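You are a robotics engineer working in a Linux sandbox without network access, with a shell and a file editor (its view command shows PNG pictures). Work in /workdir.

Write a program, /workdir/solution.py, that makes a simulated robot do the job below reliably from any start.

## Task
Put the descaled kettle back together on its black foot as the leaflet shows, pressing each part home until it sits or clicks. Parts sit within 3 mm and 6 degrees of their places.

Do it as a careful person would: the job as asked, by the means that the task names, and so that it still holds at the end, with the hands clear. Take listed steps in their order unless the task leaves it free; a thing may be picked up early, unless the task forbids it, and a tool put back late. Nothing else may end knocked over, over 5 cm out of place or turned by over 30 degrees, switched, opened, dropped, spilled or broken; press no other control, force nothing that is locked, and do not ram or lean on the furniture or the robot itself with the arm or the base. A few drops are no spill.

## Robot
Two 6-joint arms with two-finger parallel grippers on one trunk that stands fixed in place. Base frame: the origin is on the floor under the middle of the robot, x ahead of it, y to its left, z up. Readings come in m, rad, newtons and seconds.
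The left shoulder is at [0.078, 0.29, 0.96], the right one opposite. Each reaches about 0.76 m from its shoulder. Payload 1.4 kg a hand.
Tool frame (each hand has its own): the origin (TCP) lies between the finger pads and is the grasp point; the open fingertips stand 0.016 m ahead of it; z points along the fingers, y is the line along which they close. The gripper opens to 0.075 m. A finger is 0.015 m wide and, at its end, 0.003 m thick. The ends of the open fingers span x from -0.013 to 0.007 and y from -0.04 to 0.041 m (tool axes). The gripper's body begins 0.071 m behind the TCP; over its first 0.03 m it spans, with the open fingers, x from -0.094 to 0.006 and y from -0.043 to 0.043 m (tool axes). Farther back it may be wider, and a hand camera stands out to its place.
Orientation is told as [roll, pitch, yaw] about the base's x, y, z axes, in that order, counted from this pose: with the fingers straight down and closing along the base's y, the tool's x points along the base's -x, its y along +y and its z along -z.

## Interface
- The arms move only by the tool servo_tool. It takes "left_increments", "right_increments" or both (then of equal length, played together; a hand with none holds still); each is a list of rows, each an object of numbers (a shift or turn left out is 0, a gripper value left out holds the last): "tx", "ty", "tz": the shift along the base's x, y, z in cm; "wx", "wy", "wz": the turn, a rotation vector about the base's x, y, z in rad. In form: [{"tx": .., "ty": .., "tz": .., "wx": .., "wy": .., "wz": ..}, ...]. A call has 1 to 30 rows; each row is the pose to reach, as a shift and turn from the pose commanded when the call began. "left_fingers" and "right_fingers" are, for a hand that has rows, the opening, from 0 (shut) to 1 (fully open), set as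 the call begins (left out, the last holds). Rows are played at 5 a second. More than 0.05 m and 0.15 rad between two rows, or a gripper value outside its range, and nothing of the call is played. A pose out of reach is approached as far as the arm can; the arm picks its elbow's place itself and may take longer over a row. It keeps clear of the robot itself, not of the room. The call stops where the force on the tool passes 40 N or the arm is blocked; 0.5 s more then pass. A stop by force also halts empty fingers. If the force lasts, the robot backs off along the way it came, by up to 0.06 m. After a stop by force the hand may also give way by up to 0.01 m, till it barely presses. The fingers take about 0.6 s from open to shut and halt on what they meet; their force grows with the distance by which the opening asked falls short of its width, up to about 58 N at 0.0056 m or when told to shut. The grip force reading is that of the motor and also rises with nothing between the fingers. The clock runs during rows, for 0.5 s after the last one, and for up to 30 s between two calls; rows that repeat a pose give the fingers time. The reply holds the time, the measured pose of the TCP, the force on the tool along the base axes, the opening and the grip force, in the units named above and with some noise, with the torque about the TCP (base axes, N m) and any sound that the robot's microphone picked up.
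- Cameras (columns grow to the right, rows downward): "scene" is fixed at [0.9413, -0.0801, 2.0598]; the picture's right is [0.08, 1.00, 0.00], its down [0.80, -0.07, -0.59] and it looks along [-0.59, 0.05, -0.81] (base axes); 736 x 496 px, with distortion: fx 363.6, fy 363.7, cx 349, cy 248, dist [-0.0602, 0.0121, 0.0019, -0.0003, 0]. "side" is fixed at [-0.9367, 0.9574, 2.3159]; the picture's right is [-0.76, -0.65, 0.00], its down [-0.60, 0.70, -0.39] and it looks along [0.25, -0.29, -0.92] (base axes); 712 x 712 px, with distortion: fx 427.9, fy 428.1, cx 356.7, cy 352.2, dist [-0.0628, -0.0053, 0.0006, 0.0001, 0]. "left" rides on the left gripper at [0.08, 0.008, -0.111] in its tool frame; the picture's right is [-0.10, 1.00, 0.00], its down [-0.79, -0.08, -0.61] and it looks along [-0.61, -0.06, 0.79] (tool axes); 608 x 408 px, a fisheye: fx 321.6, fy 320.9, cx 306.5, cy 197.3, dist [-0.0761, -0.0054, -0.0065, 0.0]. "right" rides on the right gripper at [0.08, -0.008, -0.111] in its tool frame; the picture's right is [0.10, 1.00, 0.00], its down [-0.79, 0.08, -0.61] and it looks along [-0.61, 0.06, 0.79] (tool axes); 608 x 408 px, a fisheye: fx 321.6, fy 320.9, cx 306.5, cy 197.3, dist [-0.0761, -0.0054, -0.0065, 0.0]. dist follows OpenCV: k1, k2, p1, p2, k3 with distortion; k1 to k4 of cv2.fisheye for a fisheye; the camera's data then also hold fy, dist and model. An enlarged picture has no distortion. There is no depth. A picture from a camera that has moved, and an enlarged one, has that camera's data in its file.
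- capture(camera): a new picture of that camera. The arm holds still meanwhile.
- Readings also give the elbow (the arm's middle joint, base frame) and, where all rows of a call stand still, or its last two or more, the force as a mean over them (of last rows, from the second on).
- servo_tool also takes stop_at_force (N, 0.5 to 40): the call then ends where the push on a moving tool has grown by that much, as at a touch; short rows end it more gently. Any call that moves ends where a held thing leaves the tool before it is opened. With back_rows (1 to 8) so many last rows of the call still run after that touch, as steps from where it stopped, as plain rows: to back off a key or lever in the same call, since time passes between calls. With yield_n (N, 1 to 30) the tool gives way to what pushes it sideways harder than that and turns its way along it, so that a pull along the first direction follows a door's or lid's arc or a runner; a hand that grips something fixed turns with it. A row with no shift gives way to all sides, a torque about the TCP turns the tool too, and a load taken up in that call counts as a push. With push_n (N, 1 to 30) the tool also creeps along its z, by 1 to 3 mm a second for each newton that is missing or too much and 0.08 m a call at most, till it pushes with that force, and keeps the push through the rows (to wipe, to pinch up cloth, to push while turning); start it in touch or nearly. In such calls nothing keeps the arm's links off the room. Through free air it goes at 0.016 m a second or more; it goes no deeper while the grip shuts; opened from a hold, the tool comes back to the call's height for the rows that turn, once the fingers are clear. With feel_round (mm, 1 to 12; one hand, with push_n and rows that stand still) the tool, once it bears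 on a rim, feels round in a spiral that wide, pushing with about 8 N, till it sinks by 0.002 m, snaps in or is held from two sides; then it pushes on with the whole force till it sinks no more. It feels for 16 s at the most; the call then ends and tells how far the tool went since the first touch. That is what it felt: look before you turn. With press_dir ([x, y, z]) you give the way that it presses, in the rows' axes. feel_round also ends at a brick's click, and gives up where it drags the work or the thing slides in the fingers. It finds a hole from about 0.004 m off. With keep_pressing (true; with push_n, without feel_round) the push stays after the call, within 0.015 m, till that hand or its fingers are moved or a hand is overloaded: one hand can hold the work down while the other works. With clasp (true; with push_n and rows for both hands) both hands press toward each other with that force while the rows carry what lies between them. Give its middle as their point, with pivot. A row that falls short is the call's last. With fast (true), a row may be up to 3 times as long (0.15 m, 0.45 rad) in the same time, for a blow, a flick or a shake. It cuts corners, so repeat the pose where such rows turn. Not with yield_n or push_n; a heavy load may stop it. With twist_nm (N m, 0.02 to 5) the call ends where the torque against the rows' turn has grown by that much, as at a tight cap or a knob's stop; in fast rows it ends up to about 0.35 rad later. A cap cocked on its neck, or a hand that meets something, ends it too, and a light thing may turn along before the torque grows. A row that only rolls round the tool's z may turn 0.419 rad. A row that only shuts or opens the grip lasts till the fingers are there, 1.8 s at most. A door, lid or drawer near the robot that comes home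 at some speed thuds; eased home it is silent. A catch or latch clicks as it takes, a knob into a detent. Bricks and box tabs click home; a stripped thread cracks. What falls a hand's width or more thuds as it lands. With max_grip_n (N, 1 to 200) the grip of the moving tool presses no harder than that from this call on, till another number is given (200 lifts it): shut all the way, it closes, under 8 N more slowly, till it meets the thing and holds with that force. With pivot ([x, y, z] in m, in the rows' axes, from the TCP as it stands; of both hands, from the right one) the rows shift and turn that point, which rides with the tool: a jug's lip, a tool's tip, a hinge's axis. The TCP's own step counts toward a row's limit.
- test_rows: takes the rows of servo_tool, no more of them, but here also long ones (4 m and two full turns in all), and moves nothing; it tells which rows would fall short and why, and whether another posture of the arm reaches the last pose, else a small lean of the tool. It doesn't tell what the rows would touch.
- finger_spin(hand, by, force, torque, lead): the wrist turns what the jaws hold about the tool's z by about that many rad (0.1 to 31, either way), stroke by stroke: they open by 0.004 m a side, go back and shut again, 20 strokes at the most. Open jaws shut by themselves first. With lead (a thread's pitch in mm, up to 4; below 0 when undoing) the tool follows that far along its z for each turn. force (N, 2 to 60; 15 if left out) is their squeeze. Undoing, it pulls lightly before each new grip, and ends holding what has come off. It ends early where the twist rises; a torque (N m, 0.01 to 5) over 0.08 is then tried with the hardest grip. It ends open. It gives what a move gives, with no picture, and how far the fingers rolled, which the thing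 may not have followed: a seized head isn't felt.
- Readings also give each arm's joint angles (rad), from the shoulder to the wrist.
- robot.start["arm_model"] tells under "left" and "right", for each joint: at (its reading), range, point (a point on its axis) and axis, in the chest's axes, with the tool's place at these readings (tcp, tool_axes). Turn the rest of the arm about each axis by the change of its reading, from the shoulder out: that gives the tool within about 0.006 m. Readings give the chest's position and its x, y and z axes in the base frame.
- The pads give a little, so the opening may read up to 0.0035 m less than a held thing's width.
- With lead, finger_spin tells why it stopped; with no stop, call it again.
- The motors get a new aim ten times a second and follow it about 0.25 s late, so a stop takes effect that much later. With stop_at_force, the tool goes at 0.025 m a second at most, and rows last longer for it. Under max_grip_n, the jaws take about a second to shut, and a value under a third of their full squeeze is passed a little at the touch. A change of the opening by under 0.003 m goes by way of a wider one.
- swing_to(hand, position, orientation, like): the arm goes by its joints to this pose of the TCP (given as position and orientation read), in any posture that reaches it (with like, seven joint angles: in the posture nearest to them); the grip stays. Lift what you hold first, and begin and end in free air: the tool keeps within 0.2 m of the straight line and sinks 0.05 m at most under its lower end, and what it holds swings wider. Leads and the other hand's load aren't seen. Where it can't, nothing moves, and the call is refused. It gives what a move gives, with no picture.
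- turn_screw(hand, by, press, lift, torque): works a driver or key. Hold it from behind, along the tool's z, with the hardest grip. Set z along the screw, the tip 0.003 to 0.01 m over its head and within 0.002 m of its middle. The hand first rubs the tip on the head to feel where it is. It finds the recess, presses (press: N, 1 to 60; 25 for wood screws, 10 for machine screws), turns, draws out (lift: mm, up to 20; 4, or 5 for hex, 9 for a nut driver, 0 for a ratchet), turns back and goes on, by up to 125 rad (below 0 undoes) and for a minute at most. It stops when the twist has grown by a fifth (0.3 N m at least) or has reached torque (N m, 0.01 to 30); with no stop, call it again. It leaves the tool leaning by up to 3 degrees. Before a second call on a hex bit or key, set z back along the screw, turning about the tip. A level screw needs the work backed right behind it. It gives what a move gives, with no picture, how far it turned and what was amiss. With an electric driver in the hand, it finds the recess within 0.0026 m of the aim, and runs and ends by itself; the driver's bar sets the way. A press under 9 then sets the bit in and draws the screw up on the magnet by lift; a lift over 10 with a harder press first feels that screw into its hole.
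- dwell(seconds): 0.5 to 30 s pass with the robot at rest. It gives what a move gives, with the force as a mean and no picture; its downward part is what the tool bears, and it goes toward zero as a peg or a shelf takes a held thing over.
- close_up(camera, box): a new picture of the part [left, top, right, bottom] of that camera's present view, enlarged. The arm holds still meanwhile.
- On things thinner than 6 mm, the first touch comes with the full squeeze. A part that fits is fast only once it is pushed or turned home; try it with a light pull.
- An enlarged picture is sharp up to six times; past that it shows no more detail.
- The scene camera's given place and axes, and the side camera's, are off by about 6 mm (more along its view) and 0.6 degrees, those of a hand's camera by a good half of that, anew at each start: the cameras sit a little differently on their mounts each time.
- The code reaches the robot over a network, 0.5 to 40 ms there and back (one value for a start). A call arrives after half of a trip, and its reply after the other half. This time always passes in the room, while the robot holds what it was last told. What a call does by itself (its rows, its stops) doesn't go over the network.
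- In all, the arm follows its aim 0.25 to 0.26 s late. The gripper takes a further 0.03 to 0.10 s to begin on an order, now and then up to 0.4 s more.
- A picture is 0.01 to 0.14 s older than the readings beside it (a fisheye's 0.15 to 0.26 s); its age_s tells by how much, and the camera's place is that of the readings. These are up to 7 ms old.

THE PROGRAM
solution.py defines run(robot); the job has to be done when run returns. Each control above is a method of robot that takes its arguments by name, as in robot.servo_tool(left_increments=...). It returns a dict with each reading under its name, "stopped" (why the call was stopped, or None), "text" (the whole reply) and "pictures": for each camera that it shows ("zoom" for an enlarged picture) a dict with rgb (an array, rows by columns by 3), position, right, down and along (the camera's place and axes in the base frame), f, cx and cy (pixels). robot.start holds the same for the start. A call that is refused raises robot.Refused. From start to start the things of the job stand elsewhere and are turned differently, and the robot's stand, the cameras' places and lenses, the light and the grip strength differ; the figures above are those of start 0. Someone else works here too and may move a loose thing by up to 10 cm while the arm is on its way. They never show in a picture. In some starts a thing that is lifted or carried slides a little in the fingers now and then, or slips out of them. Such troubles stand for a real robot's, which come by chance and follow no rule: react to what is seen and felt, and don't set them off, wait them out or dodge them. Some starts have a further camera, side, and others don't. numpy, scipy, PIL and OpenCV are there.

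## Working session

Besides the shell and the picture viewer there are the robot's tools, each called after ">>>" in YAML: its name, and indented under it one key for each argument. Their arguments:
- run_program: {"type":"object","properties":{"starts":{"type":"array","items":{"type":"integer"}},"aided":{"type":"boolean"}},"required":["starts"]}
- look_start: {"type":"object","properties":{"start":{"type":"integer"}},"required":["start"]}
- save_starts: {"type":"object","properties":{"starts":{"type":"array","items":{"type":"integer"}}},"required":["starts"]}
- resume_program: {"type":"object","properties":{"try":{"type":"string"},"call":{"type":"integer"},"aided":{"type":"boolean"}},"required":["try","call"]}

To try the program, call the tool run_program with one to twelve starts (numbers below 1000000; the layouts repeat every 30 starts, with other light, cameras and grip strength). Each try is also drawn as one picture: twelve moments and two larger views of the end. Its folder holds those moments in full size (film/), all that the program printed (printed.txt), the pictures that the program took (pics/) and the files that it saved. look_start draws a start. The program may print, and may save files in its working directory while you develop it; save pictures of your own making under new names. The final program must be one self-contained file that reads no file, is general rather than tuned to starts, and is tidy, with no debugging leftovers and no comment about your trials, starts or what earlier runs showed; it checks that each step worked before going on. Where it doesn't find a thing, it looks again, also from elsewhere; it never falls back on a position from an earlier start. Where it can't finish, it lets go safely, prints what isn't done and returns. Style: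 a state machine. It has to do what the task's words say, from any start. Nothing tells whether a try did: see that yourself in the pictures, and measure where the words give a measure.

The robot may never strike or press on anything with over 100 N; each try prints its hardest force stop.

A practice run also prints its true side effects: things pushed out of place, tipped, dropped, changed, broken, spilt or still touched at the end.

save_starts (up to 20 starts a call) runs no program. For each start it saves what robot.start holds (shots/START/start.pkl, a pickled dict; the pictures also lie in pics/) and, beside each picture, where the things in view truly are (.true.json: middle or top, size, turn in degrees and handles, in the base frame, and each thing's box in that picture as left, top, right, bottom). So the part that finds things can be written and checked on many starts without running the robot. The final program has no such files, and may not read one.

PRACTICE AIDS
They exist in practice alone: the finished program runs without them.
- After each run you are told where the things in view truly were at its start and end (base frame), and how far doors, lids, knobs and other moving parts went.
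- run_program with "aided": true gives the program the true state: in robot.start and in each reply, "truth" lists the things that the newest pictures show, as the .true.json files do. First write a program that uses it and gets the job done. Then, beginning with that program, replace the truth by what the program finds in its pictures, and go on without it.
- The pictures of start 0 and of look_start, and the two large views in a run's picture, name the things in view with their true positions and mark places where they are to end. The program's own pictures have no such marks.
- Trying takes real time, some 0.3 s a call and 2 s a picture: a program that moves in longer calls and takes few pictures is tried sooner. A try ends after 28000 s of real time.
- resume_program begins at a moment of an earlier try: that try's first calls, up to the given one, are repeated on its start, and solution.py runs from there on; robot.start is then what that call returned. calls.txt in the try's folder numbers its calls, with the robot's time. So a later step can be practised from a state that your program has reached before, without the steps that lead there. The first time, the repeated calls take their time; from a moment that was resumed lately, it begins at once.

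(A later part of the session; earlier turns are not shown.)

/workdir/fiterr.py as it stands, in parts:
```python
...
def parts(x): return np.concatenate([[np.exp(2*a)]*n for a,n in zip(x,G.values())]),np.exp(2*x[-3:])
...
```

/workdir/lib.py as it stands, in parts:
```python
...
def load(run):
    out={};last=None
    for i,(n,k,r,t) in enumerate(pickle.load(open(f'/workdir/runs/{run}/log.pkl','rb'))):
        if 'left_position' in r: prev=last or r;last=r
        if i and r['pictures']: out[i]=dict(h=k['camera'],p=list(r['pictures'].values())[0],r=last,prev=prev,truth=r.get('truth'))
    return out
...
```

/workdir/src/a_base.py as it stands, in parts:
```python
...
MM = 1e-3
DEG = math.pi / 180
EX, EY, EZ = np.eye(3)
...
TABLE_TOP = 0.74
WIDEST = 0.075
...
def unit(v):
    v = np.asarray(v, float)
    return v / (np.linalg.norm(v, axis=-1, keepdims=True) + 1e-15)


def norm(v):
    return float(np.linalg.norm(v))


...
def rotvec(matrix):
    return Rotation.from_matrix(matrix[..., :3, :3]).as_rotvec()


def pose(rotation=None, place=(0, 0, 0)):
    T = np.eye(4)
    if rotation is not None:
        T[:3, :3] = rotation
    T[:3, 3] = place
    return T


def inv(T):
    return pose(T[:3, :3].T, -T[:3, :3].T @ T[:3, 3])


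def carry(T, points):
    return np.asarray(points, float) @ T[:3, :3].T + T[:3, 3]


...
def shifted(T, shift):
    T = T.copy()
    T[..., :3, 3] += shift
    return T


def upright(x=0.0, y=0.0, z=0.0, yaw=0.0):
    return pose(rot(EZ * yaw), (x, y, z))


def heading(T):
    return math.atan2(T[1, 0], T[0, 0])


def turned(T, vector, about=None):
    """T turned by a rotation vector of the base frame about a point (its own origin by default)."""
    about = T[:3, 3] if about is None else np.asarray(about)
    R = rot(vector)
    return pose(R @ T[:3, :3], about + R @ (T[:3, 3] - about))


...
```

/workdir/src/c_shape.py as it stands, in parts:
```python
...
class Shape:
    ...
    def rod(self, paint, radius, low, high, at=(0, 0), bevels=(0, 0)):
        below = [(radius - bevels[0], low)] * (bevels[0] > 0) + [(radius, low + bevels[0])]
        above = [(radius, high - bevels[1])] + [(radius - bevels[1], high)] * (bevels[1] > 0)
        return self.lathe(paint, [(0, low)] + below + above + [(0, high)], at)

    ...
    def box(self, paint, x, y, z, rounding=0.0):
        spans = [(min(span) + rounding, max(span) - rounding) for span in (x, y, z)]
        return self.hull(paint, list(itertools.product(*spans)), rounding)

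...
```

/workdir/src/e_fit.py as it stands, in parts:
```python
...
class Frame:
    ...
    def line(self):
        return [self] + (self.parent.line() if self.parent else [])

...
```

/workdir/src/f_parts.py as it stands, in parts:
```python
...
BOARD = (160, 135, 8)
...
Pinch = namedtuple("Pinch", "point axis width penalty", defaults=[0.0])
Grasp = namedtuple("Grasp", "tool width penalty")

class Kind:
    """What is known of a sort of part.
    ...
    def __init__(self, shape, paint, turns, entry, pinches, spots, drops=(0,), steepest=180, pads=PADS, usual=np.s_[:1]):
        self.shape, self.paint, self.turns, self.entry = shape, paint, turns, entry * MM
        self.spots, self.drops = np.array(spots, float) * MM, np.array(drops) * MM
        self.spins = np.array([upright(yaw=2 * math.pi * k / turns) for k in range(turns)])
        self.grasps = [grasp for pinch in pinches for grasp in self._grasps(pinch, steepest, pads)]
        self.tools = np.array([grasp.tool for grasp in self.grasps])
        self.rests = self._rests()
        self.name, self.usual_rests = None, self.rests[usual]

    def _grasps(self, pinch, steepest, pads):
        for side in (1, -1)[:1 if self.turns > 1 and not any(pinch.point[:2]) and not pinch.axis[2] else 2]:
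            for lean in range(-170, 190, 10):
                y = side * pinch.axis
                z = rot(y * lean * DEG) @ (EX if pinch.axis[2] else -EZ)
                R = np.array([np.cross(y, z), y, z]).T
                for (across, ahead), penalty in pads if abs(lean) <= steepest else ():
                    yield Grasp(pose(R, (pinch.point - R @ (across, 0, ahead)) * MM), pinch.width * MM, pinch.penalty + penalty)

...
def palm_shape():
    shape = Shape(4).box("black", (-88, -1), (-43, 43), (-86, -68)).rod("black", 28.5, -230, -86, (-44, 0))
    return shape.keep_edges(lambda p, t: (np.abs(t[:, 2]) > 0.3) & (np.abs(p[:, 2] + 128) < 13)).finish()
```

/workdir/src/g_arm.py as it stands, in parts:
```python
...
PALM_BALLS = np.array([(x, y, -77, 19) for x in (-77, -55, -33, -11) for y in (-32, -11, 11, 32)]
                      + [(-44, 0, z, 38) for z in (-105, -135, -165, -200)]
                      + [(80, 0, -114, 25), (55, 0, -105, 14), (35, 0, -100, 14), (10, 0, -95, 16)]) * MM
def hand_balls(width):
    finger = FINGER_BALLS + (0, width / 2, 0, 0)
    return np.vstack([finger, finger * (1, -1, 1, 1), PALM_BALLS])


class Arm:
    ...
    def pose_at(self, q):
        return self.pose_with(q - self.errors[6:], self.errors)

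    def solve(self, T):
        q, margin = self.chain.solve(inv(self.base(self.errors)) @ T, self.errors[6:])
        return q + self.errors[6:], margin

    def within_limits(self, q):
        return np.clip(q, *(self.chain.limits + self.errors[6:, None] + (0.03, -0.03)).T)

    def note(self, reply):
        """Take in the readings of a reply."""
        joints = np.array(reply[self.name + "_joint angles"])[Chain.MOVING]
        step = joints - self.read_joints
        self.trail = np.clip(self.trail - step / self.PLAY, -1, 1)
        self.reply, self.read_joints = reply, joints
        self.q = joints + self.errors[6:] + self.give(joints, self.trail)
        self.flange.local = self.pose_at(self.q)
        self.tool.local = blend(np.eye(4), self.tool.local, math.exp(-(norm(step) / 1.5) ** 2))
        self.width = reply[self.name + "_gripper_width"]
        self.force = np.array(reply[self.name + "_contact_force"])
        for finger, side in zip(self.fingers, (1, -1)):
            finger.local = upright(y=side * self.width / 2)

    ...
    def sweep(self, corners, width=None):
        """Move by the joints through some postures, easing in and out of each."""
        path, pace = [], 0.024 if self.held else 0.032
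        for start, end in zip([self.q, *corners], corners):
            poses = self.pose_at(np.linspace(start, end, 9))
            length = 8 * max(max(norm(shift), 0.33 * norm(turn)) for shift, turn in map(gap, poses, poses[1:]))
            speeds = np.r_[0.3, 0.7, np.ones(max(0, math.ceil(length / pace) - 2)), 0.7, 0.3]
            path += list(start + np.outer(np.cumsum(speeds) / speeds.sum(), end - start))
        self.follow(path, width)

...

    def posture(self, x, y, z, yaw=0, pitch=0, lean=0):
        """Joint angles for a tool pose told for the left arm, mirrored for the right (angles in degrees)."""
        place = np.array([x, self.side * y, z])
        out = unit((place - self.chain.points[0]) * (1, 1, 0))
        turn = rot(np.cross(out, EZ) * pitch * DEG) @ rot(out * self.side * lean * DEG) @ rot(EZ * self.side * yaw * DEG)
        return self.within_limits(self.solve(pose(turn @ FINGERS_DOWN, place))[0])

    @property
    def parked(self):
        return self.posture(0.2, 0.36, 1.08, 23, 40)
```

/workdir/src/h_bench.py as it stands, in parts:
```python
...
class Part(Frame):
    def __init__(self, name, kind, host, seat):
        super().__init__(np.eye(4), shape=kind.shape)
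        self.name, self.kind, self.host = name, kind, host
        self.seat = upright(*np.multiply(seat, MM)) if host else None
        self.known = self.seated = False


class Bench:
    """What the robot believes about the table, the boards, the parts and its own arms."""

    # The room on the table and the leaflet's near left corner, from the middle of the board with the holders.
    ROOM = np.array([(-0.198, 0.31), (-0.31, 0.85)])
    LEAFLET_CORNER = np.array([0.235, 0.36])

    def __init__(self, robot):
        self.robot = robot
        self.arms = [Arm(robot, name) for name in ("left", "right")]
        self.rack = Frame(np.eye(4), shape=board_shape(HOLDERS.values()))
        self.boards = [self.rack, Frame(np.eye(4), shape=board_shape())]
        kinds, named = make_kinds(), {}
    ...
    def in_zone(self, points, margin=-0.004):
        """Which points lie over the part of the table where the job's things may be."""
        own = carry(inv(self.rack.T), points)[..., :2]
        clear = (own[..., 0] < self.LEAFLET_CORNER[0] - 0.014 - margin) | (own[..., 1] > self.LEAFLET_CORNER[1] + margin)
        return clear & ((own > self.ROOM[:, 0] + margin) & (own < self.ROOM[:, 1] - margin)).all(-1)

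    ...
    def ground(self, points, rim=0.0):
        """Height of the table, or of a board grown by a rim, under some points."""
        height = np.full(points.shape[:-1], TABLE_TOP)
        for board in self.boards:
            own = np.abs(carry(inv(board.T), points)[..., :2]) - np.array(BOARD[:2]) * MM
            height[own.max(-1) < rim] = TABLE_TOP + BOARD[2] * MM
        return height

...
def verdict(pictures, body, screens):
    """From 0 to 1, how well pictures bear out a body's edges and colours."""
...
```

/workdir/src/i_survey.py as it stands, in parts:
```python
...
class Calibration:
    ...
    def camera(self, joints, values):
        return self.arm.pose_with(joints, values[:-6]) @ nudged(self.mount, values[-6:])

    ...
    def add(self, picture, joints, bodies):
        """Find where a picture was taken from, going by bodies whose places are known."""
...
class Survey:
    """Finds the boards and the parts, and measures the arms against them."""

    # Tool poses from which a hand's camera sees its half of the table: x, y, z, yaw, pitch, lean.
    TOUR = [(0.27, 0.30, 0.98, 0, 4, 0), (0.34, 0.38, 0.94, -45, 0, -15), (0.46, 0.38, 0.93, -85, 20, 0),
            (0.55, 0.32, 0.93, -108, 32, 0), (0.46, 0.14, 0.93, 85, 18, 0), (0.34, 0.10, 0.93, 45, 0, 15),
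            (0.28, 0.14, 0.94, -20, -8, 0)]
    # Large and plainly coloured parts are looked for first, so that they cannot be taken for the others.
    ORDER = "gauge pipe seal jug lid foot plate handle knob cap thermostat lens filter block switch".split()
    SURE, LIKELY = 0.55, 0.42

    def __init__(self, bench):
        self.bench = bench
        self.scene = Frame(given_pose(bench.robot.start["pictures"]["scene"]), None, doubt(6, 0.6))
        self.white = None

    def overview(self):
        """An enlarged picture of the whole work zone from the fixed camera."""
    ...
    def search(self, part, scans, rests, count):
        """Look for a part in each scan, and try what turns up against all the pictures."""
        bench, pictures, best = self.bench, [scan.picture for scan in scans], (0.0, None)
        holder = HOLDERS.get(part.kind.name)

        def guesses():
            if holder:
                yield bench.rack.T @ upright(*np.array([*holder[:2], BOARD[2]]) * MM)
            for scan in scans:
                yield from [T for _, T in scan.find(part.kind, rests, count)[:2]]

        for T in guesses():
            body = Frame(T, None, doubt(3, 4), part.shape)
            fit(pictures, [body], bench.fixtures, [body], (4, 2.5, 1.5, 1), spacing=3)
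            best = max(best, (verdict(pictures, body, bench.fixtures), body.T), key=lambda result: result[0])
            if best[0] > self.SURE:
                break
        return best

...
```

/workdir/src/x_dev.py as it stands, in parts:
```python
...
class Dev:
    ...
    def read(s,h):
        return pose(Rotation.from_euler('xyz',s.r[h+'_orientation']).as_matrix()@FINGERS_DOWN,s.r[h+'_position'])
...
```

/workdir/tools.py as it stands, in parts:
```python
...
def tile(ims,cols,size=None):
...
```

View /tmp/h0.png

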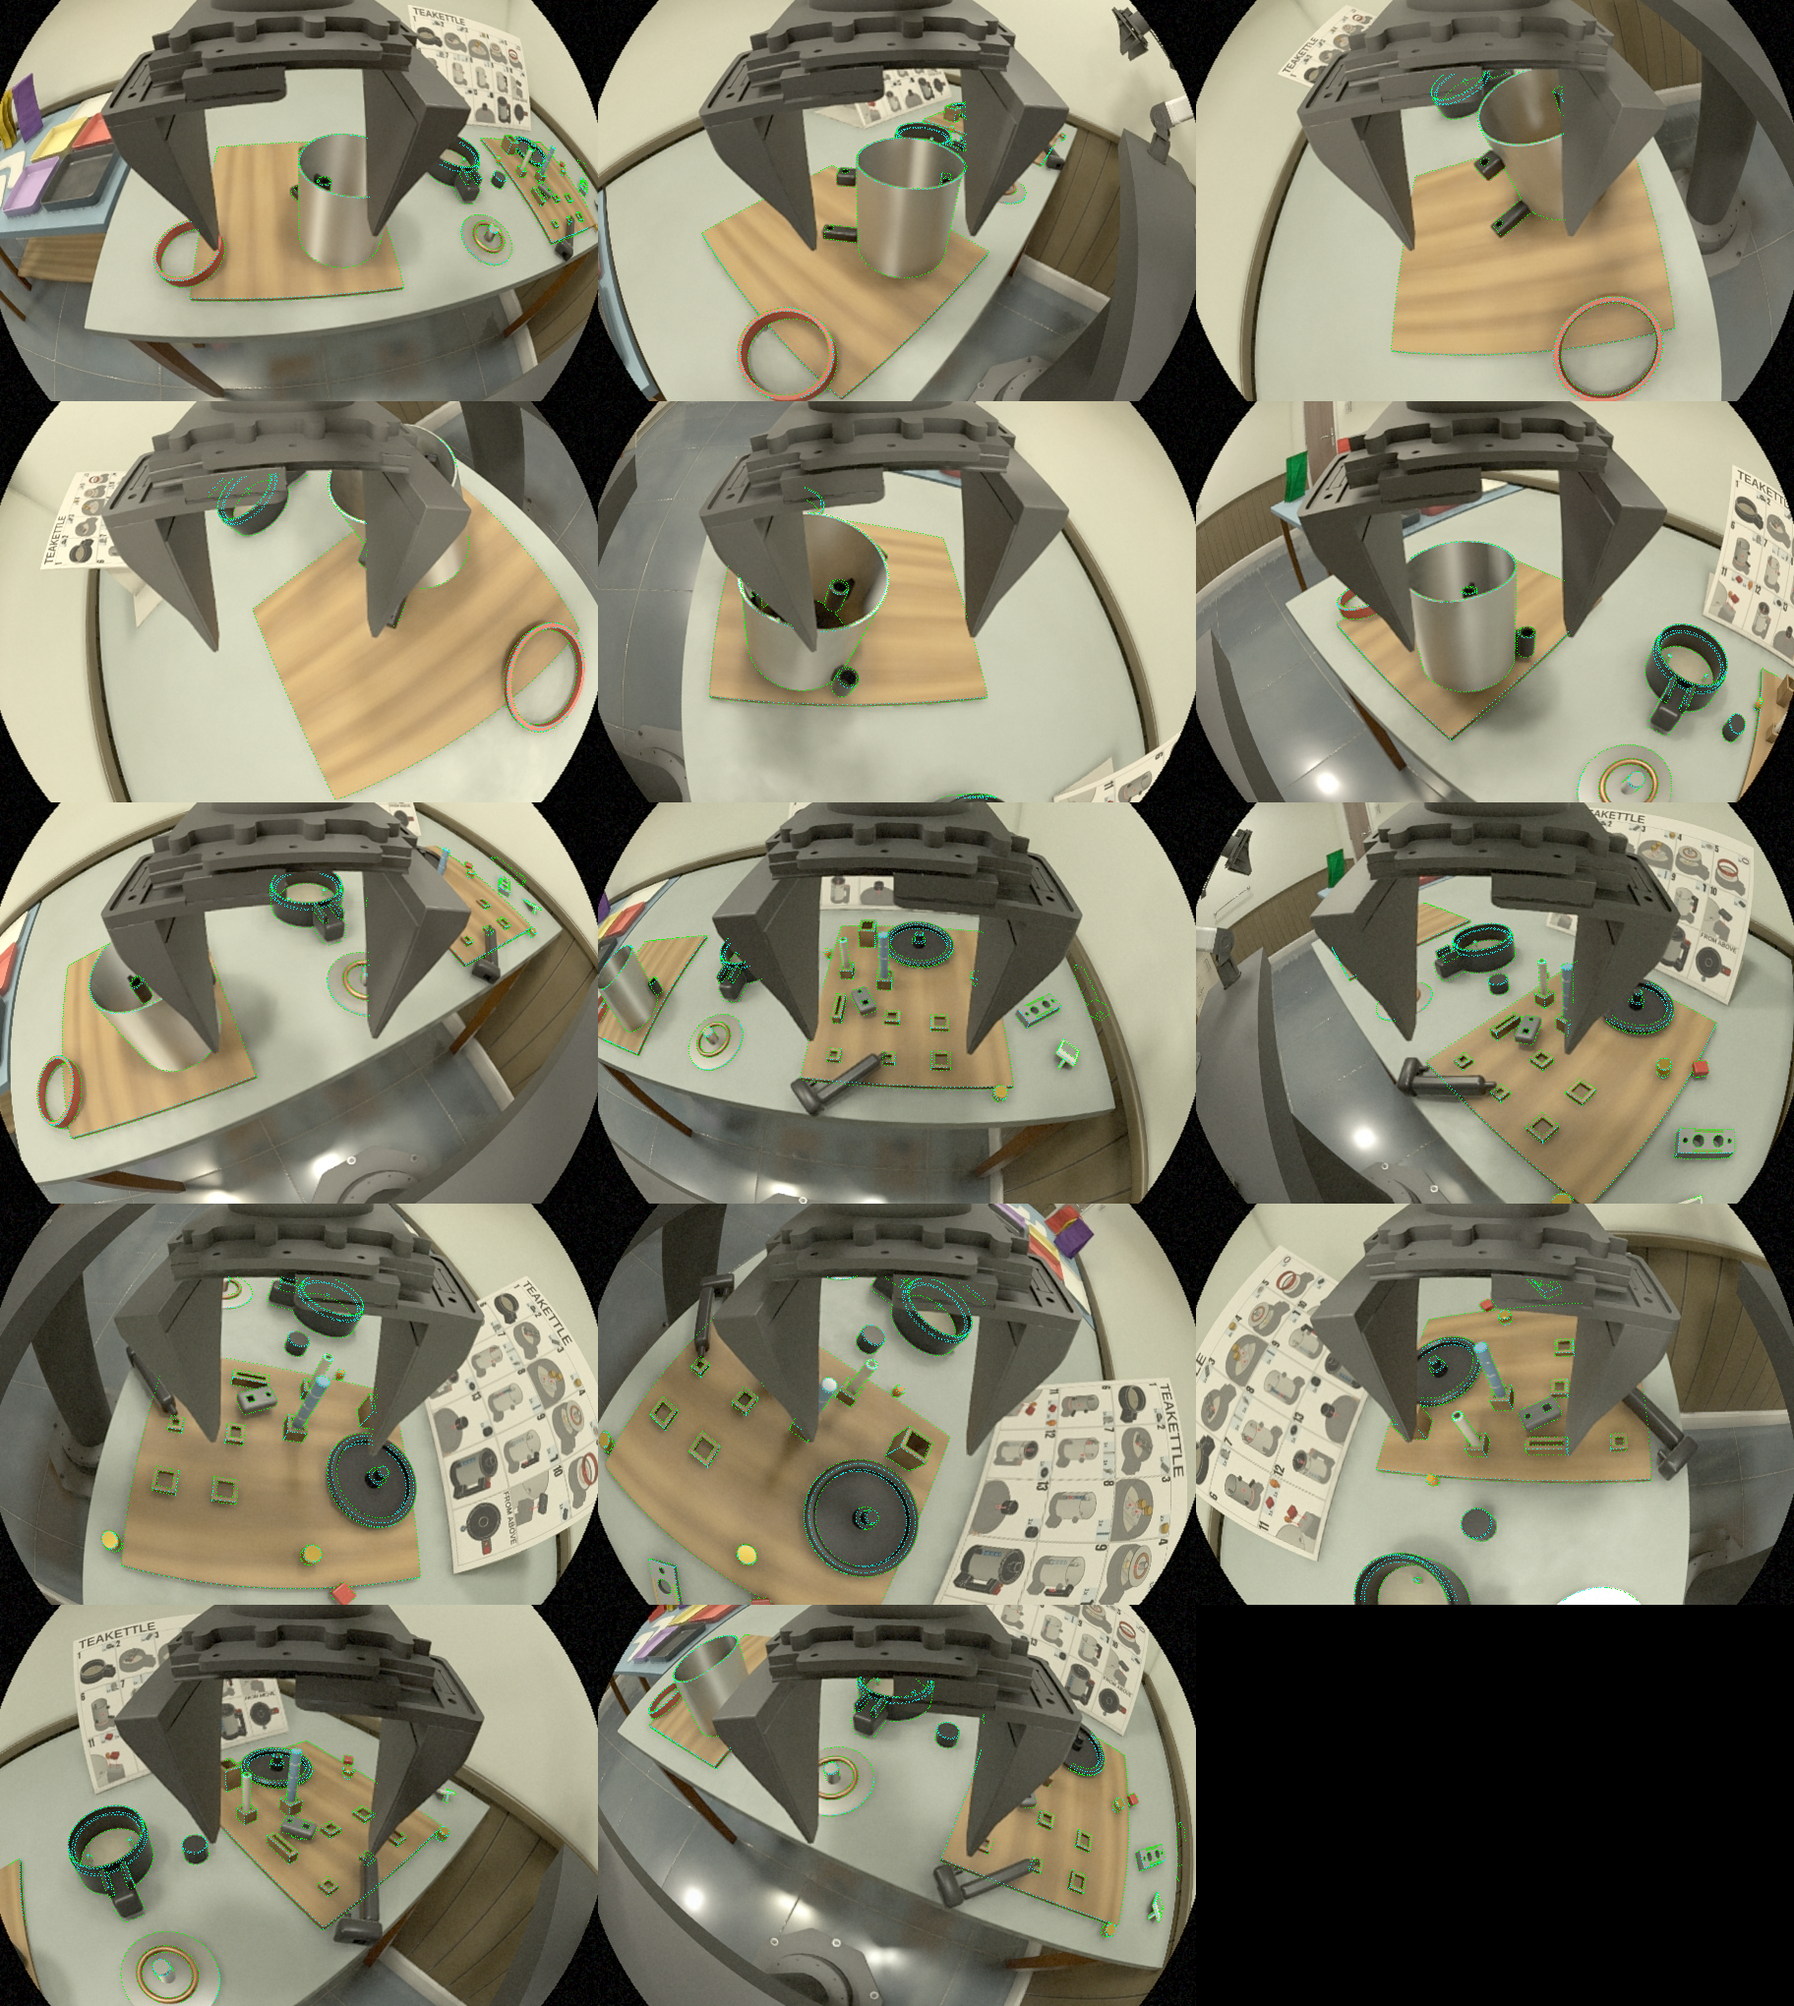

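```bash
cd /workdir && python3 - <<'E'
p='src/h_bench.py';s=open(p).read()
s=s.replace("(-0.31, 0.85)])","(-0.285, 0.85)])")
s=s.replace('''        self.known = self.seated = False
''','''        self.known = self.seated = False

    @property
    def goal(self):
        return self.host.T @ self.seat

    def goal_near(self, T):
        """Of the seated poses that look alike, the one nearest to T."""
        goal = self.goal
        R = goal[:3, :3].T @ T[:3, :3]
        yaw, pitch = math.atan2(R[1, 0] - R[0, 1], R[0, 0] + R[1, 1]), 2 * math.pi / self.kind.turns
        return goal @ upright(yaw=yaw if self.kind.turns == Kind.ROUND else round(yaw / pitch) * pitch)
''')
open(p,'w').write(s)
p='src/i_survey.py';s=open(p).read()
s=s.replace('''            best = max(best, (verdict(pictures, body, bench.fixtures), body.T), key=lambda result: result[0])
''','''            if bench.in_zone(body.middle):
                best = max(best, (verdict(pictures, body, bench.fixtures), body.T), key=lambda result: result[0])
''').replace("SURE, LIKELY = 0.55, 0.42","SURE, LIKELY = 0.52, 0.42")
open(p,'w').write(s)
p='src/f_parts.py';s=open(p).read()
s=s.replace('''.rod("black", 28.5, -230, -86, (-44, 0))
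''','''.rod("black", 28.5, -230, -86, (-44, 0))
    shape.box("black", (-90, -75), (-43, 43), (-68, -50))
''')
s=s.replace("for lean in range(-170, 190, 10):","for lean in (np.add.outer((-180, -90, 0, 90), (10, 20, 27, 35, 45, 55, 63, 70, 80, 90))).ravel():")
s=s.replace('''        self.tools = np.array([grasp.tool for grasp in self.grasps])
''','''        self.tools = np.array([grasp.tool for grasp in self.grasps])
        self.penalties = np.array([grasp.penalty for grasp in self.grasps])
        self.tree = cKDTree(shape.skin)
''')
s=s.replace('Grasp = namedtuple("Grasp", "tool width penalty")','Grasp = namedtuple("Grasp", "tool point width penalty")')
s=s.replace("yield Grasp(pose(R, (pinch.point - R @ (across, 0, ahead)) * MM), pinch.width * MM, pinch.penalty + penalty)","""point = np.multiply(pinch.point, MM)
                    yield Grasp(pose(R, point - R @ (across, 0, ahead) * MM), point, pinch.width * MM, pinch.penalty + penalty)""")
open(p,'w').write(s)
E
cat > src/j_room.py <<'E'


# ------------------------------------------------------ clearance and routes

ROUGH_HAND = np.vstack([PALM_BALLS[:16:5] + (0, 0, 0, 0.02), PALM_BALLS[3:13:3] + (0, 0, 0, 0.02), PALM_BALLS[16:],
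                        np.array([(x, y, z, r) for y in (-42, 0, 42) for x, z, r in ((-3, 0, 22), (-18, -35, 32), (-62, -52, 32))]) * MM])


def load_balls(shape, local):
    """Spheres on the skin of a part that rides with the tool."""
    points = carry(local, shape.skin[shape.skin_rank < 160 / len(shape.skin)])
    return np.column_stack([points, np.full(len(points), 0.06 * shape.radius)])


class Room:
    """All that one arm has to keep clear of, as it stands now."""

    WALL = -0.32
    LEAFLET_SLOPE = 0.35
    FAR = 0.016

    def __init__(self, bench, arm, bodies=None, partner=None):
        """By default it holds the parts that are in no hand, and the other arm where it is."""
        self.bench, self.arm = bench, arm
        self.bodies = bench.lying if bodies is None else bodies
        holders = bench.rack.shape.skin[bench.rack.shape.skin[:, 2] > (BOARD[2] + 1) * MM]
        points = np.vstack([carry(bench.rack.T, holders)] + [carry(body.T, body.shape.skin) for body in self.bodies])
        self.fine = cKDTree(points)
        self.coarse = cKDTree(points[np.unique(np.round(points / 0.007), axis=0, return_index=True)[1]])
        other = bench.other(arm)
        centres, radii = other.balls(np.array([other.q] if partner is None else partner), ROUGH_HAND)
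        stands = [each.chain.points[0] * (1, 1, 0) + EZ * z for each in bench.arms for z in (0.8, 0.87, 0.94)]
        trunk = [(-0.02, 0, z) for z in (0.8, 0.9, 1.0, 1.1, 1.2)]
        self.centres = np.vstack([centres.reshape(-1, 3), trunk, stands])
        self.radii = np.r_[np.tile(radii, len(centres)), [0.11] * len(trunk), [0.06] * len(stands)]
        self.movers = len(self.radii) - len(stands) - len(trunk)

    def gaps(self, centres, radii, far=FAR):
        """The least free distance about each set of spheres, told only up to some way off."""
        gaps = centres[..., 2] - self.bench.ground(centres, 0.7 * radii + MM)
        small = radii < 0.008
        for tree, group in ((self.fine, small), (self.coarse, ~small)):
            if group.any():
                near = tree.query(centres[..., group, :], distance_upper_bound=radii[group].max() + far)[0]
                gaps[..., group] = np.minimum(gaps[..., group], near)
        x, y, z = np.moveaxis(carry(inv(self.bench.rack.T), centres), -1, 0)
        leaflet = np.maximum(Bench.LEAFLET_CORNER[0] + self.LEAFLET_SLOPE * z - x, y - Bench.LEAFLET_CORNER[1])
        return np.minimum((np.minimum(gaps, np.minimum(y - self.WALL, leaflet)) - radii).min(-1), far)

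    def clearance(self, q, riders, far=FAR):
        """The same for the whole arm in some postures, with spheres that ride with its tool."""
        centres, radii = self.arm.balls(q, riders)
        large = np.flatnonzero((radii > 0.012) | (np.arange(len(radii)) % 6 == 0))
        apart = np.linalg.norm(centres[..., large, None, :] - self.centres, axis=-1) - self.radii - radii[large, None]
        apart[..., large >= len(riders), self.movers:] = far
        return np.minimum(self.gaps(centres, radii, far), apart.min((-1, -2)))

    def route(self, end, riders):
        """Postures that lead the arm from where it is to another posture, as low as is safe."""
        arm = self.arm
        first, last = (arm.pose_at(q)[:3, 3] for q in (arm.q, end))
        at_ends = np.maximum(self.clearance(np.array([arm.q, end]), riders), (-0.02, 0)) - 1.5 * MM
        open_tops = [body.T[:2, 3] for body in self.bodies if arm.held and body.kind.name == "jug"
                     and min(norm(body.T[:2, 3] - place[:2]) for place in (first, last)) > 0.06]
        routes = []
        for level, aside in itertools.product(np.r_[0, np.arange(0.80, 1.12, 0.025)], (None, 0, -0.06, 0.06, -0.12, 0.12)):
            if 0 < level < min(first[2], last[2]):
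                continue
            cost = max(level - first[2], 0) + max(level - last[2], 0) + (0 if aside is None else 0.02 + abs(aside))
            routes.append((cost, level, aside))
        fallback = None
        for _, level, aside in sorted(routes, key=lambda route: route[0]):
            rise, sink = (arm.displaced(q, EZ * max(level - place[2], 0)) for q, place in ((arm.q, first), (end, last)))
            corners = [rise] * (level > first[2]).item() + [sink] * (level > last[2]).item() + [end]
            if aside is not None:
                middle = (rise + sink) / 2
                shift = np.array([aside, 0, max(level - arm.pose_at(middle)[2, 3], 0)])
                corners.insert(int(level > first[2]), arm.displaced(middle, shift))
            path = np.vstack([np.linspace(a, b, 2 + int(arm.distance(a, b) / 0.012)) for a, b in zip([arm.q, *corners], corners)])
            places = arm.pose_at(path)[:, :3, 3]
            away = np.linalg.norm(places[:, None] - (first, last), axis=2)
            if (self.clearance(path, riders) >= np.minimum((at_ends + 0.12 * away).min(1), 0.012)).all():
                if all((np.linalg.norm(places[:, :2] - top, axis=1) > np.minimum(0.06 + 0.2 * away.min(1), 0.08)).all() for top in open_tops):
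                    return corners
                fallback = fallback or corners
        return fallback
E
cat > src/k_plan.py <<'E'


# ---------------------------------------------------------------- planning

BACK_OFF = 0.03
HAND_CORNERS = np.array([(7, 3, 16), (-6, 3, 16), (-90, 24, -50), (7, 24, -50), (96, 0, -98), (103, 0, -114)]) * MM

# A hold at one end of a move: the part's pose, the tool's, the jaws' opening there, and the way off.
Stop = namedtuple("Stop", "part tool opening way_off")
Move = namedtuple("Move", "cost arm grasp source target")


class Station:
    """Poses in which a part is taken up or set down, and what each grasp costs an arm in each.

    The costs start as lower bounds; clearance is checked only for the holds that get a chance.
    """

    def __init__(self, room, kind, poses, rise, gaps, extra=0.0):
        self.room, self.kind, self.poses, self.rise, self.gaps = room, kind, np.asarray(poses), rise, gaps
        self.rise = np.broadcast_to(rise, len(self.poses))
        self.stops = {}
        ups = self.poses[:, None, 2, None] @ kind.tools
        half = np.array([grasp.width for grasp in kind.grasps])[:, None] / 2 + HAND_CORNERS[:, 1]
        lowest = (ups[..., 3] + ups[..., 0] * HAND_CORNERS[:, 0] - np.abs(ups[..., 1]) * half + ups[..., 2] * HAND_CORNERS[:, 2]).min(-1)
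        rows, columns = np.nonzero((lowest > TABLE_TOP) & (ups[..., 0, 2] < 0.2))
        tools = self.poses[rows] @ kind.tools[columns]
        ends = np.array([tools, shifted(tools, -BACK_OFF * tools[:, :3, 2]), shifted(tools, np.outer(self.rise[rows], EZ))])
        margin = room.arm.solve(ends)[1].min(0)
        tilt = np.arccos(np.clip(-tools[:, 2, 2], -1, 1))
        self.costs = np.full(lowest.shape, np.inf)
        self.costs[rows, columns] = np.where(margin > 0.07, 0.8 * tilt ** 2 + 1.5 * np.exp(-margin / 0.15) + 0.1 * np.exp(-margin), np.inf)
        self.costs += np.reshape(extra, (-1, 1))

    def check(self, row, column):
        """Put a hold's clearance into its cost."""
        grasp, arm = self.kind.grasps[column], self.room.arm
        tool, best = self.poses[row] @ grasp.tool, (np.inf, None)

        def clearance(opening, shifts):
            return self.room.clearance(arm.solve(np.array([shifted(tool, shift) for shift in shifts]))[0], hand_balls(opening), 6 * MM).min()

        def own_clearance(opening, shifts):
            balls = hand_balls(opening)
            centres = carry(grasp.tool, balls[:, :3]) + (np.array(shifts) @ self.poses[row][:3, :3])[:, None]
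            return (self.kind.tree.query(centres, distance_upper_bound=0.04)[0] - balls[:, 3]).min()

        carried = clearance(grasp.width + 2 * min(self.gaps), [np.zeros(3)])
        if carried > MM:
            carried = clearance(grasp.width, np.outer(np.linspace(0, self.rise[row], 2 + int(self.rise[row] / 0.01)), EZ))
        for number, way in enumerate((-tool[:3, 2], EZ) if carried > MM else ()):
            shifts = np.outer(np.linspace(0, BACK_OFF, 5), way)
            for rank, gap_ in enumerate(self.gaps):
                opening = min(grasp.width + 2 * gap_, WIDEST)
                if 0.3 * (rank + number) < best[0] and own_clearance(opening, shifts) > 0.5 * gap_ - 0.5 * MM:
                    free = min(carried, clearance(opening, shifts))
                    cost = 0.3 * (rank + number) + 2.5 * max(0, 1 - free / (4.5 * MM)) ** 2
                    if free > MM and cost < best[0]:
                        best = cost, Stop(self.poses[row], tool, opening, way * BACK_OFF)
        self.costs[row, column] += best[0]
        self.stops[row, column] = best[1]


def best_move(source, target, limit=9.0):
    """The cheapest grasp that serves at two stations of the same arm, if one is below a limit."""
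    kind = source.kind
    while True:
        totals = source.costs.min(0) + target.costs.min(0) + kind.penalties
        column = int(totals.argmin())
        if totals[column] >= limit:
            return None
        holds = [(station, (int(station.costs[:, column].argmin()), column)) for station in (source, target)]
        unchecked = [(station, hold) for station, hold in holds if hold not in station.stops]
        if not unchecked:
            return Move(totals[column], source.room.arm, kind.grasps[column], *[station.stops[hold] for station, hold in holds])
        unchecked[0][0].check(*unchecked[0][1])


class Planner:
    """Chooses arm and grasp for one part, and a stop on the table where one grasp will not do."""

    TAKING = np.array([7, 4.5, 2.8]) * MM
    LEAVING = np.array([4, 2.2]) * MM

    def __init__(self, bench, part, future=()):
        """The future bodies are ones that will stand in the way by the time that the part is moved."""
        self.bench, self.part, self.kind = bench, part, part.kind
        self.others = [body for body in bench.lying if part not in body.line()] + list(future)
        self.rooms = [Room(bench, arm, self.others, [bench.other(arm).parked]) for arm in bench.arms]
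        self.sources = self.taking(part.T, 0.036 if self.kind.name in ("pipe", "gauge") else 0.022)

    def taking(self, T, rise=0.022):
        return [Station(room, self.kind, T @ self.kind.spins, rise, self.TAKING) for room in self.rooms]

    def leaving(self, poses, extra=0.0):
        return [Station(room, self.kind, poses, 0.018, self.LEAVING, extra) for room in self.rooms]

    def seating(self, goal):
        kind = self.kind
        drops = np.repeat(kind.drops, kind.turns)
        poses = shifted(np.tile(goal @ kind.spins, (len(kind.drops), 1, 1)), np.outer(drops, EZ))
        return [Station(room, kind, poses, kind.entry + 0.012 - drops, self.LEAVING, 40 * drops) for room in self.rooms]

    @staticmethod
    def between(sources, targets, limit=9.0):
        best = None
        for source, target in zip(sources, targets):
            best = best_move(source, target, best.cost if best else limit) or best
        return best

    def free_spots(self, count, keep_off=()):
        """Level places with room about them, in good reach; keep_off lists points to stay away from."""
        bench, radius = self.bench, self.kind.shape.radius
        spots = np.array(list(itertools.product(np.arange(0.26, 0.56, 0.015), np.arange(-0.48, 0.48, 0.015), [0.0])))
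        spots[:, 2] = bench.ground(spots)
        spots = spots[bench.in_zone(spots, radius + 0.025) & (bench.ground(spots, radius + 5 * MM) == bench.ground(spots, -radius - 5 * MM))]
        things = np.vstack([self.rooms[0].coarse.data, *keep_off])
        space = cKDTree(things[:, :2]).query(spots[:, :2])[0] - radius
        high = things[things[:, 2] > TABLE_TOP + 0.04]
        if len(high):
            space = np.minimum(space, 0.5 * (cKDTree(high[:, :2]).query(spots[:, :2])[0] - radius))
        reach = np.max([np.linalg.norm((spots - arm.chain.points[0])[:, :2], axis=1) for arm in bench.arms], axis=0)
        costs = np.where(space > 0.008, 3 * np.exp(-space / 0.02) + np.clip((reach - 0.44) / 0.1, 0, 1) + 3 * np.abs(spots[:, 0] - 0.38), np.inf)
        chosen = []
        while len(chosen) < count and np.isfinite(costs).any():
            chosen.append(spots[costs.argmin()])
            costs[np.linalg.norm(spots - chosen[-1], axis=1) < 0.11] = np.inf
        return chosen

    def to_goal(self, goal):
        """The next move toward a part's seat, and whether it ends there."""
        seats = self.seating(goal)
        direct = self.between(self.sources, seats)
        if direct and direct.cost < 4.5:
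            return direct, True
        detour = self.by_way_of_table(seats, direct.cost - 1.5 if direct else 14)
        if detour or direct:
            return detour or direct, not detour
        return self.aside([rest for rest in self.kind.rests if rest[2, 2] > self.part.T[2, 2] + 0.2] or self.kind.rests), False

    def on_table(self, rest, spot):
        turns = self.kind.turns if abs(rest[2, 2]) > 0.99 else 1
        return [upright(*spot, yaw) @ rest for yaw in np.arange(0, 360 / turns, 30) * DEG]

    def by_way_of_table(self, seats, limit):
        """The first of two moves that together bring the part to its seat."""
        best = None
        for spot in self.free_spots(6):
            for rest in self.kind.rests:
                poses = self.on_table(rest, spot)
                if not self.between(self.sources, self.leaving(np.concatenate([T @ self.kind.spins for T in poses])), limit):
                    continue
                for T in poses:
                    second = self.between(self.taking(T), seats, limit)
                    first = second and self.between(self.sources, self.leaving(T @ self.kind.spins), limit - second.cost)
                    if first:
                        best, limit = first, first.cost + second.cost - 0.3
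            if best and limit < 5:
                break
        return best

    def aside(self, rests, keep_off=()):
        """A move that sets the part down on any free spot, in the first of some rests that can be reached."""
        spots = self.free_spots(8, keep_off)
        for rest in rests if spots else ():
            poses = np.concatenate([T @ self.kind.spins for spot in spots for T in self.on_table(rest, spot)])
            move = self.between(self.sources, self.leaving(poses, np.linspace(0, 1, len(poses))))
            if move:
                return move
        return None
E
python3 - <<'E'
p='/workdir/src/h_bench.py';s=open(p).read()
s=s.replace('''    @property
    def fixtures(self):''','''    @property
    def lying(self):
        return [part for part in self.known if all(arm.tool not in part.line() for arm in self.arms)]

    @property
    def fixtures(self):''')
open(p,'w').write(s)
p='/workdir/src/g_arm.py';s=open(p).read()
s=s.replace('''    def note(self, reply):''','''    def displaced(self, q, shift):
        """Joint angles with the tool shifted, and turned no more than its reach demands."""
        T = shifted(self.pose_at(q), shift)
        across = np.cross(unit((T[:3, 3] - self.chain.points[0]) * (1, 1, 0)), EZ)
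        pitches = np.array([0, 5, -5, 10, -10, 15, 20, -20, 25, 30, 40, 50, 60, 75]) * DEG
        choices, margins = self.solve(np.array([turned(T, across * pitch) for pitch in pitches]))
        return self.within_limits(choices[np.minimum(margins, 0.06).argmax()]) if norm(shift) else q

    def distance(self, start, end):
        """How long a move by the joints is at its fastest stretch, with turns counted as lengths."""
        poses = self.pose_at(np.linspace(start, end, 9))
        turns = rotvec(poses[1:, :3, :3] @ np.swapaxes(poses[:-1, :3, :3], 1, 2))
        return 8 * np.linalg.norm([np.diff(poses[:, :3, 3], axis=0), 0.33 * turns], axis=2).max()

    def note(self, reply):''')
s=s.replace('''            poses = self.pose_at(np.linspace(start, end, 9))
            length = 8 * max(max(norm(shift), 0.33 * norm(turn)) for shift, turn in map(gap, poses, poses[1:]))
            speeds = np.r_[0.3, 0.7, np.ones(max(0, math.ceil(length / pace) - 2)), 0.7, 0.3]
''','''            speeds = np.r_[0.3, 0.7, np.ones(max(0, math.ceil(self.distance(start, end) / pace) - 2)), 0.7, 0.3]
''')
open(p,'w').write(s)
E
cat >> dev.py <<'E'
def bench_of(s):
    class R: start=pickle.load(open(f'/workdir/shots/{s}/start.pkl','rb'))
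    b=Bench(R);S=pickle.load(open(f'/workdir/runs/009_start{s}/state.pkl','rb'))
    for B,T in zip(b.boards,S['boards']): B.local=T
    for p in b.parts: p.local=S['parts'][p.name];p.known=True
    for a,e,m in zip(b.arms,S['errors'],S['mounts']): a.errors=e;a.camera.local=m;a.q=a.parked;a.flange.local=a.pose_at(a.q)
    return b
def mv(m):
    if not m: return 'NONE'
    t=lambda s:'%.0f/%.0f'%(math.acos(np.clip(-s.tool[2,2],-1,1))/DEG,(s.opening-m.grasp.width)*500)
    return '%s%.1f[%s %s]'%(m.arm.name[0],m.cost,t(m.source),t(m.target))
E
python3 /tmp/b.py 0
cat > /tmp/p.py <<'E'
exec(open('/workdir/dev.py').read())
for s in map(int,sys.argv[1:]):
    b=bench_of(s);print('start',s,'foot',b.foot.T[:3,3],'%.0f'%(heading(b.foot.T)/DEG),'rack',b.rack.T[:2,3])
    y=(b.boards[0].T[1,3]+b.boards[1].T[1,3])/2
    site=upright(max(.33,b.rack.T[0,3]-.12),np.clip(-.03,y-.07,y+.07),TABLE_TOP,75*DEG)
    o=''
    for p in b.parts:
        t0=time.time();pl=Planner(b,p)
        if p is b.foot: m=pl.between(pl.sources,pl.leaving([site]));d=True;p.local=site
        else: m,d=pl.to_goal(p.goal);p.parent,p.local=p.host,p.seat
        o+=' %s:%s%s'%(p.kind.name[:4],mv(m),'' if d else '*')+('(%.0fs)'%(time.time()-t0) if time.time()-t0>1.5 else '')
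        if p is b.foot:
            for q in b.parts[1:]:
                if norm(q.middle[:2]-site[:2,3])<.1+q.shape.radius:
                    pl=Planner(b,q);q.local=upright(*pl.free_spots(1)[0])@q.kind.usual_rests[0];o+=' ~'+q.kind.name
    print(o,flush=True)
E
timeout 500 python3 /tmp/p.py 0 3 5 > /tmp/o1 2>&1 & timeout 500 python3 /tmp/p.py 6 10 12 > /tmp/o2 2>&1; wait; cat /tmp/o1 /tmp/o2
```

```text
0 t 20 15 off [ 8.04 -2.82  0.01] [] boards ['0.72', '0.96']
 foot 61 bloc 55 ther 62 ther 56 plat 72 seal 85 jug 70 pipe 73 filt 78 gaug 76 hand 67 swit 80 cap 75 lens 68 lid 72 knob 90
start 0 foot [ 0.58 -0.03  0.74] 176 rack [ 0.52 -0.32]
 foot:l0.8[35/7 35/4] ~plate bloc:r1.5[1/7 0/4] ther:r2.1[12/7 0/4] ther:r2.1[9/7 0/4](2s) plat:l0.6[27/7 27/4] seal:l1.3[8/7 0/4](2s) jug:l0.4[20/7 20/4] pipe:r0.8[35/7 35/4] filt:r1.6[31/7 35/4]* gaug:r1.0[10/7 10/4] hand:r2.5[50/7 45/4] swit:r2.8[9/7 10/2] cap:NONE* lens:r3.1[20/5 20/4]*(2s) lid:r0.9[21/7 20/4] knob:r0.8[21/7 20/4]
start 3 foot [ 0.46 -0.11  0.74] -29 rack [ 0.46 -0.36]
 foot:r0.1[0/7 0/4] ~plate ~handle ~switch bloc:r1.1[0/7 0/4] ther:r2.0[2/7 0/4](2s) ther:r2.1[8/7 0/4] plat:l0.2[0/7 0/4] seal:l1.2[8/7 0/4](3s) jug:l0.7[27/7 27/4] pipe:r0.8[34/7 35/4] filt:r0.8[46/7 20/4]*(4s) gaug:r0.5[0/7 0/4] hand:r2.0[43/7 45/4] swit:l1.3[0/7 0/4] cap:r2.5[33/7 35/4]* lens:r1.3[39/7 35/4]* lid:r0.8[21/7 20/4] knob:r0.4[8/7 27/4]
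start 5 foot [ 0.44 -0.15  0.74] 25 rack [ 0.52 -0.42]
 foot:r0.1[0/7 0/4] ~plate bloc:r2.0[18/5 0/4] ther:r2.1[4/7 0/4](2s) ther:r1.6[43/7 45/4]*(2s) plat:l0.3[10/7 10/4] seal:l1.2[0/7 0/4](3s) jug:l0.4[20/7 20/4] pipe:r0.8[35/7 35/4] filt:NONE* gaug:r1.6[10/7 10/4] hand:l3.3[45/7 47/4]*(4s) swit:r3.3[8/7 27/2] cap:r1.8[43/7 45/4]*(2s) lens:r2.7[42/7 45/4]*(2s) lid:NONE* knob:r1.0[21/7 20/4]
start 6 foot [ 0.57 -0.03  0.74] 1 rack [ 0.5  -0.31]
 foot:r0.5[27/7 27/4] ~thermostat ~plate bloc:r1.5[2/7 0/4] ther:l2.0[0/7 0/4](2s) ther:r1.9[4/5 17/4]*(4s) plat:l0.6[27/7 27/4] seal:l1.2[8/7 0/4](3s) jug:l1.1[35/7 35/4] pipe:r0.8[34/7 35/4] filt:r5.2[54/5 55/4]*(4s) gaug:r1.2[10/7 10/4] hand:r2.4[33/7 55/4] swit:r2.0[20/7 20/4] cap:l3.2[43/5 45/4]* lens:r1.3[28/7 35/4]*(3s) lid:r0.9[21/7 20/4] knob:r0.4[0/7 20/4]
start 10 foot [0.52 0.06 0.74] -170 rack [ 0.41 -0.26]
 foot:l0.3[20/7 20/4] ~block ~thermostat ~filter ~lens bloc:l1.3[0/7 0/4] ther:r2.1[3/7 0/4] ther:r2.0[0/7 0/4] plat:l0.3[6/7 10/4] seal:l1.3[1/7 0/4](3s) jug:l1.7[45/7 45/4] pipe:r0.8[10/7 10/4] filt:l0.3[13/7 13/4]*(2s) gaug:r0.7[0/7 0/4] hand:r4.1[9/7 80/4] swit:r1.4[19/7 54/4]* cap:r0.7[13/7 20/4]*(2s) lens:r0.4[0/7 0/4]*(3s) lid:r0.8[10/7 10/4] knob:r0.9[6/7 27/4]
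start 12 foot [0.56 0.03 0.74] -14 rack [ 0.51 -0.31]
 foot:l0.5[27/7 27/4] ~thermostat ~filter ~switch bloc:NONE* ther:l2.1[0/7 0/4] ther:r4.3[36/3 55/4]*(3s) plat:l0.8[35/7 35/4] seal:l1.2[0/7 0/4](3s) jug:l1.6[42/7 45/4] pipe:r0.8[35/7 35/4] filt:l1.4[4/7 63/4]*(3s) gaug:r1.4[10/7 10/4] hand:r2.4[43/7 45/4] swit:l1.2[0/7 0/4] cap:r1.1[21/7 20/4]* lens:r1.3[9/7 10/4]*(2s) lid:NONE*(2s) knob:r0.8[18/7 20/4]
```

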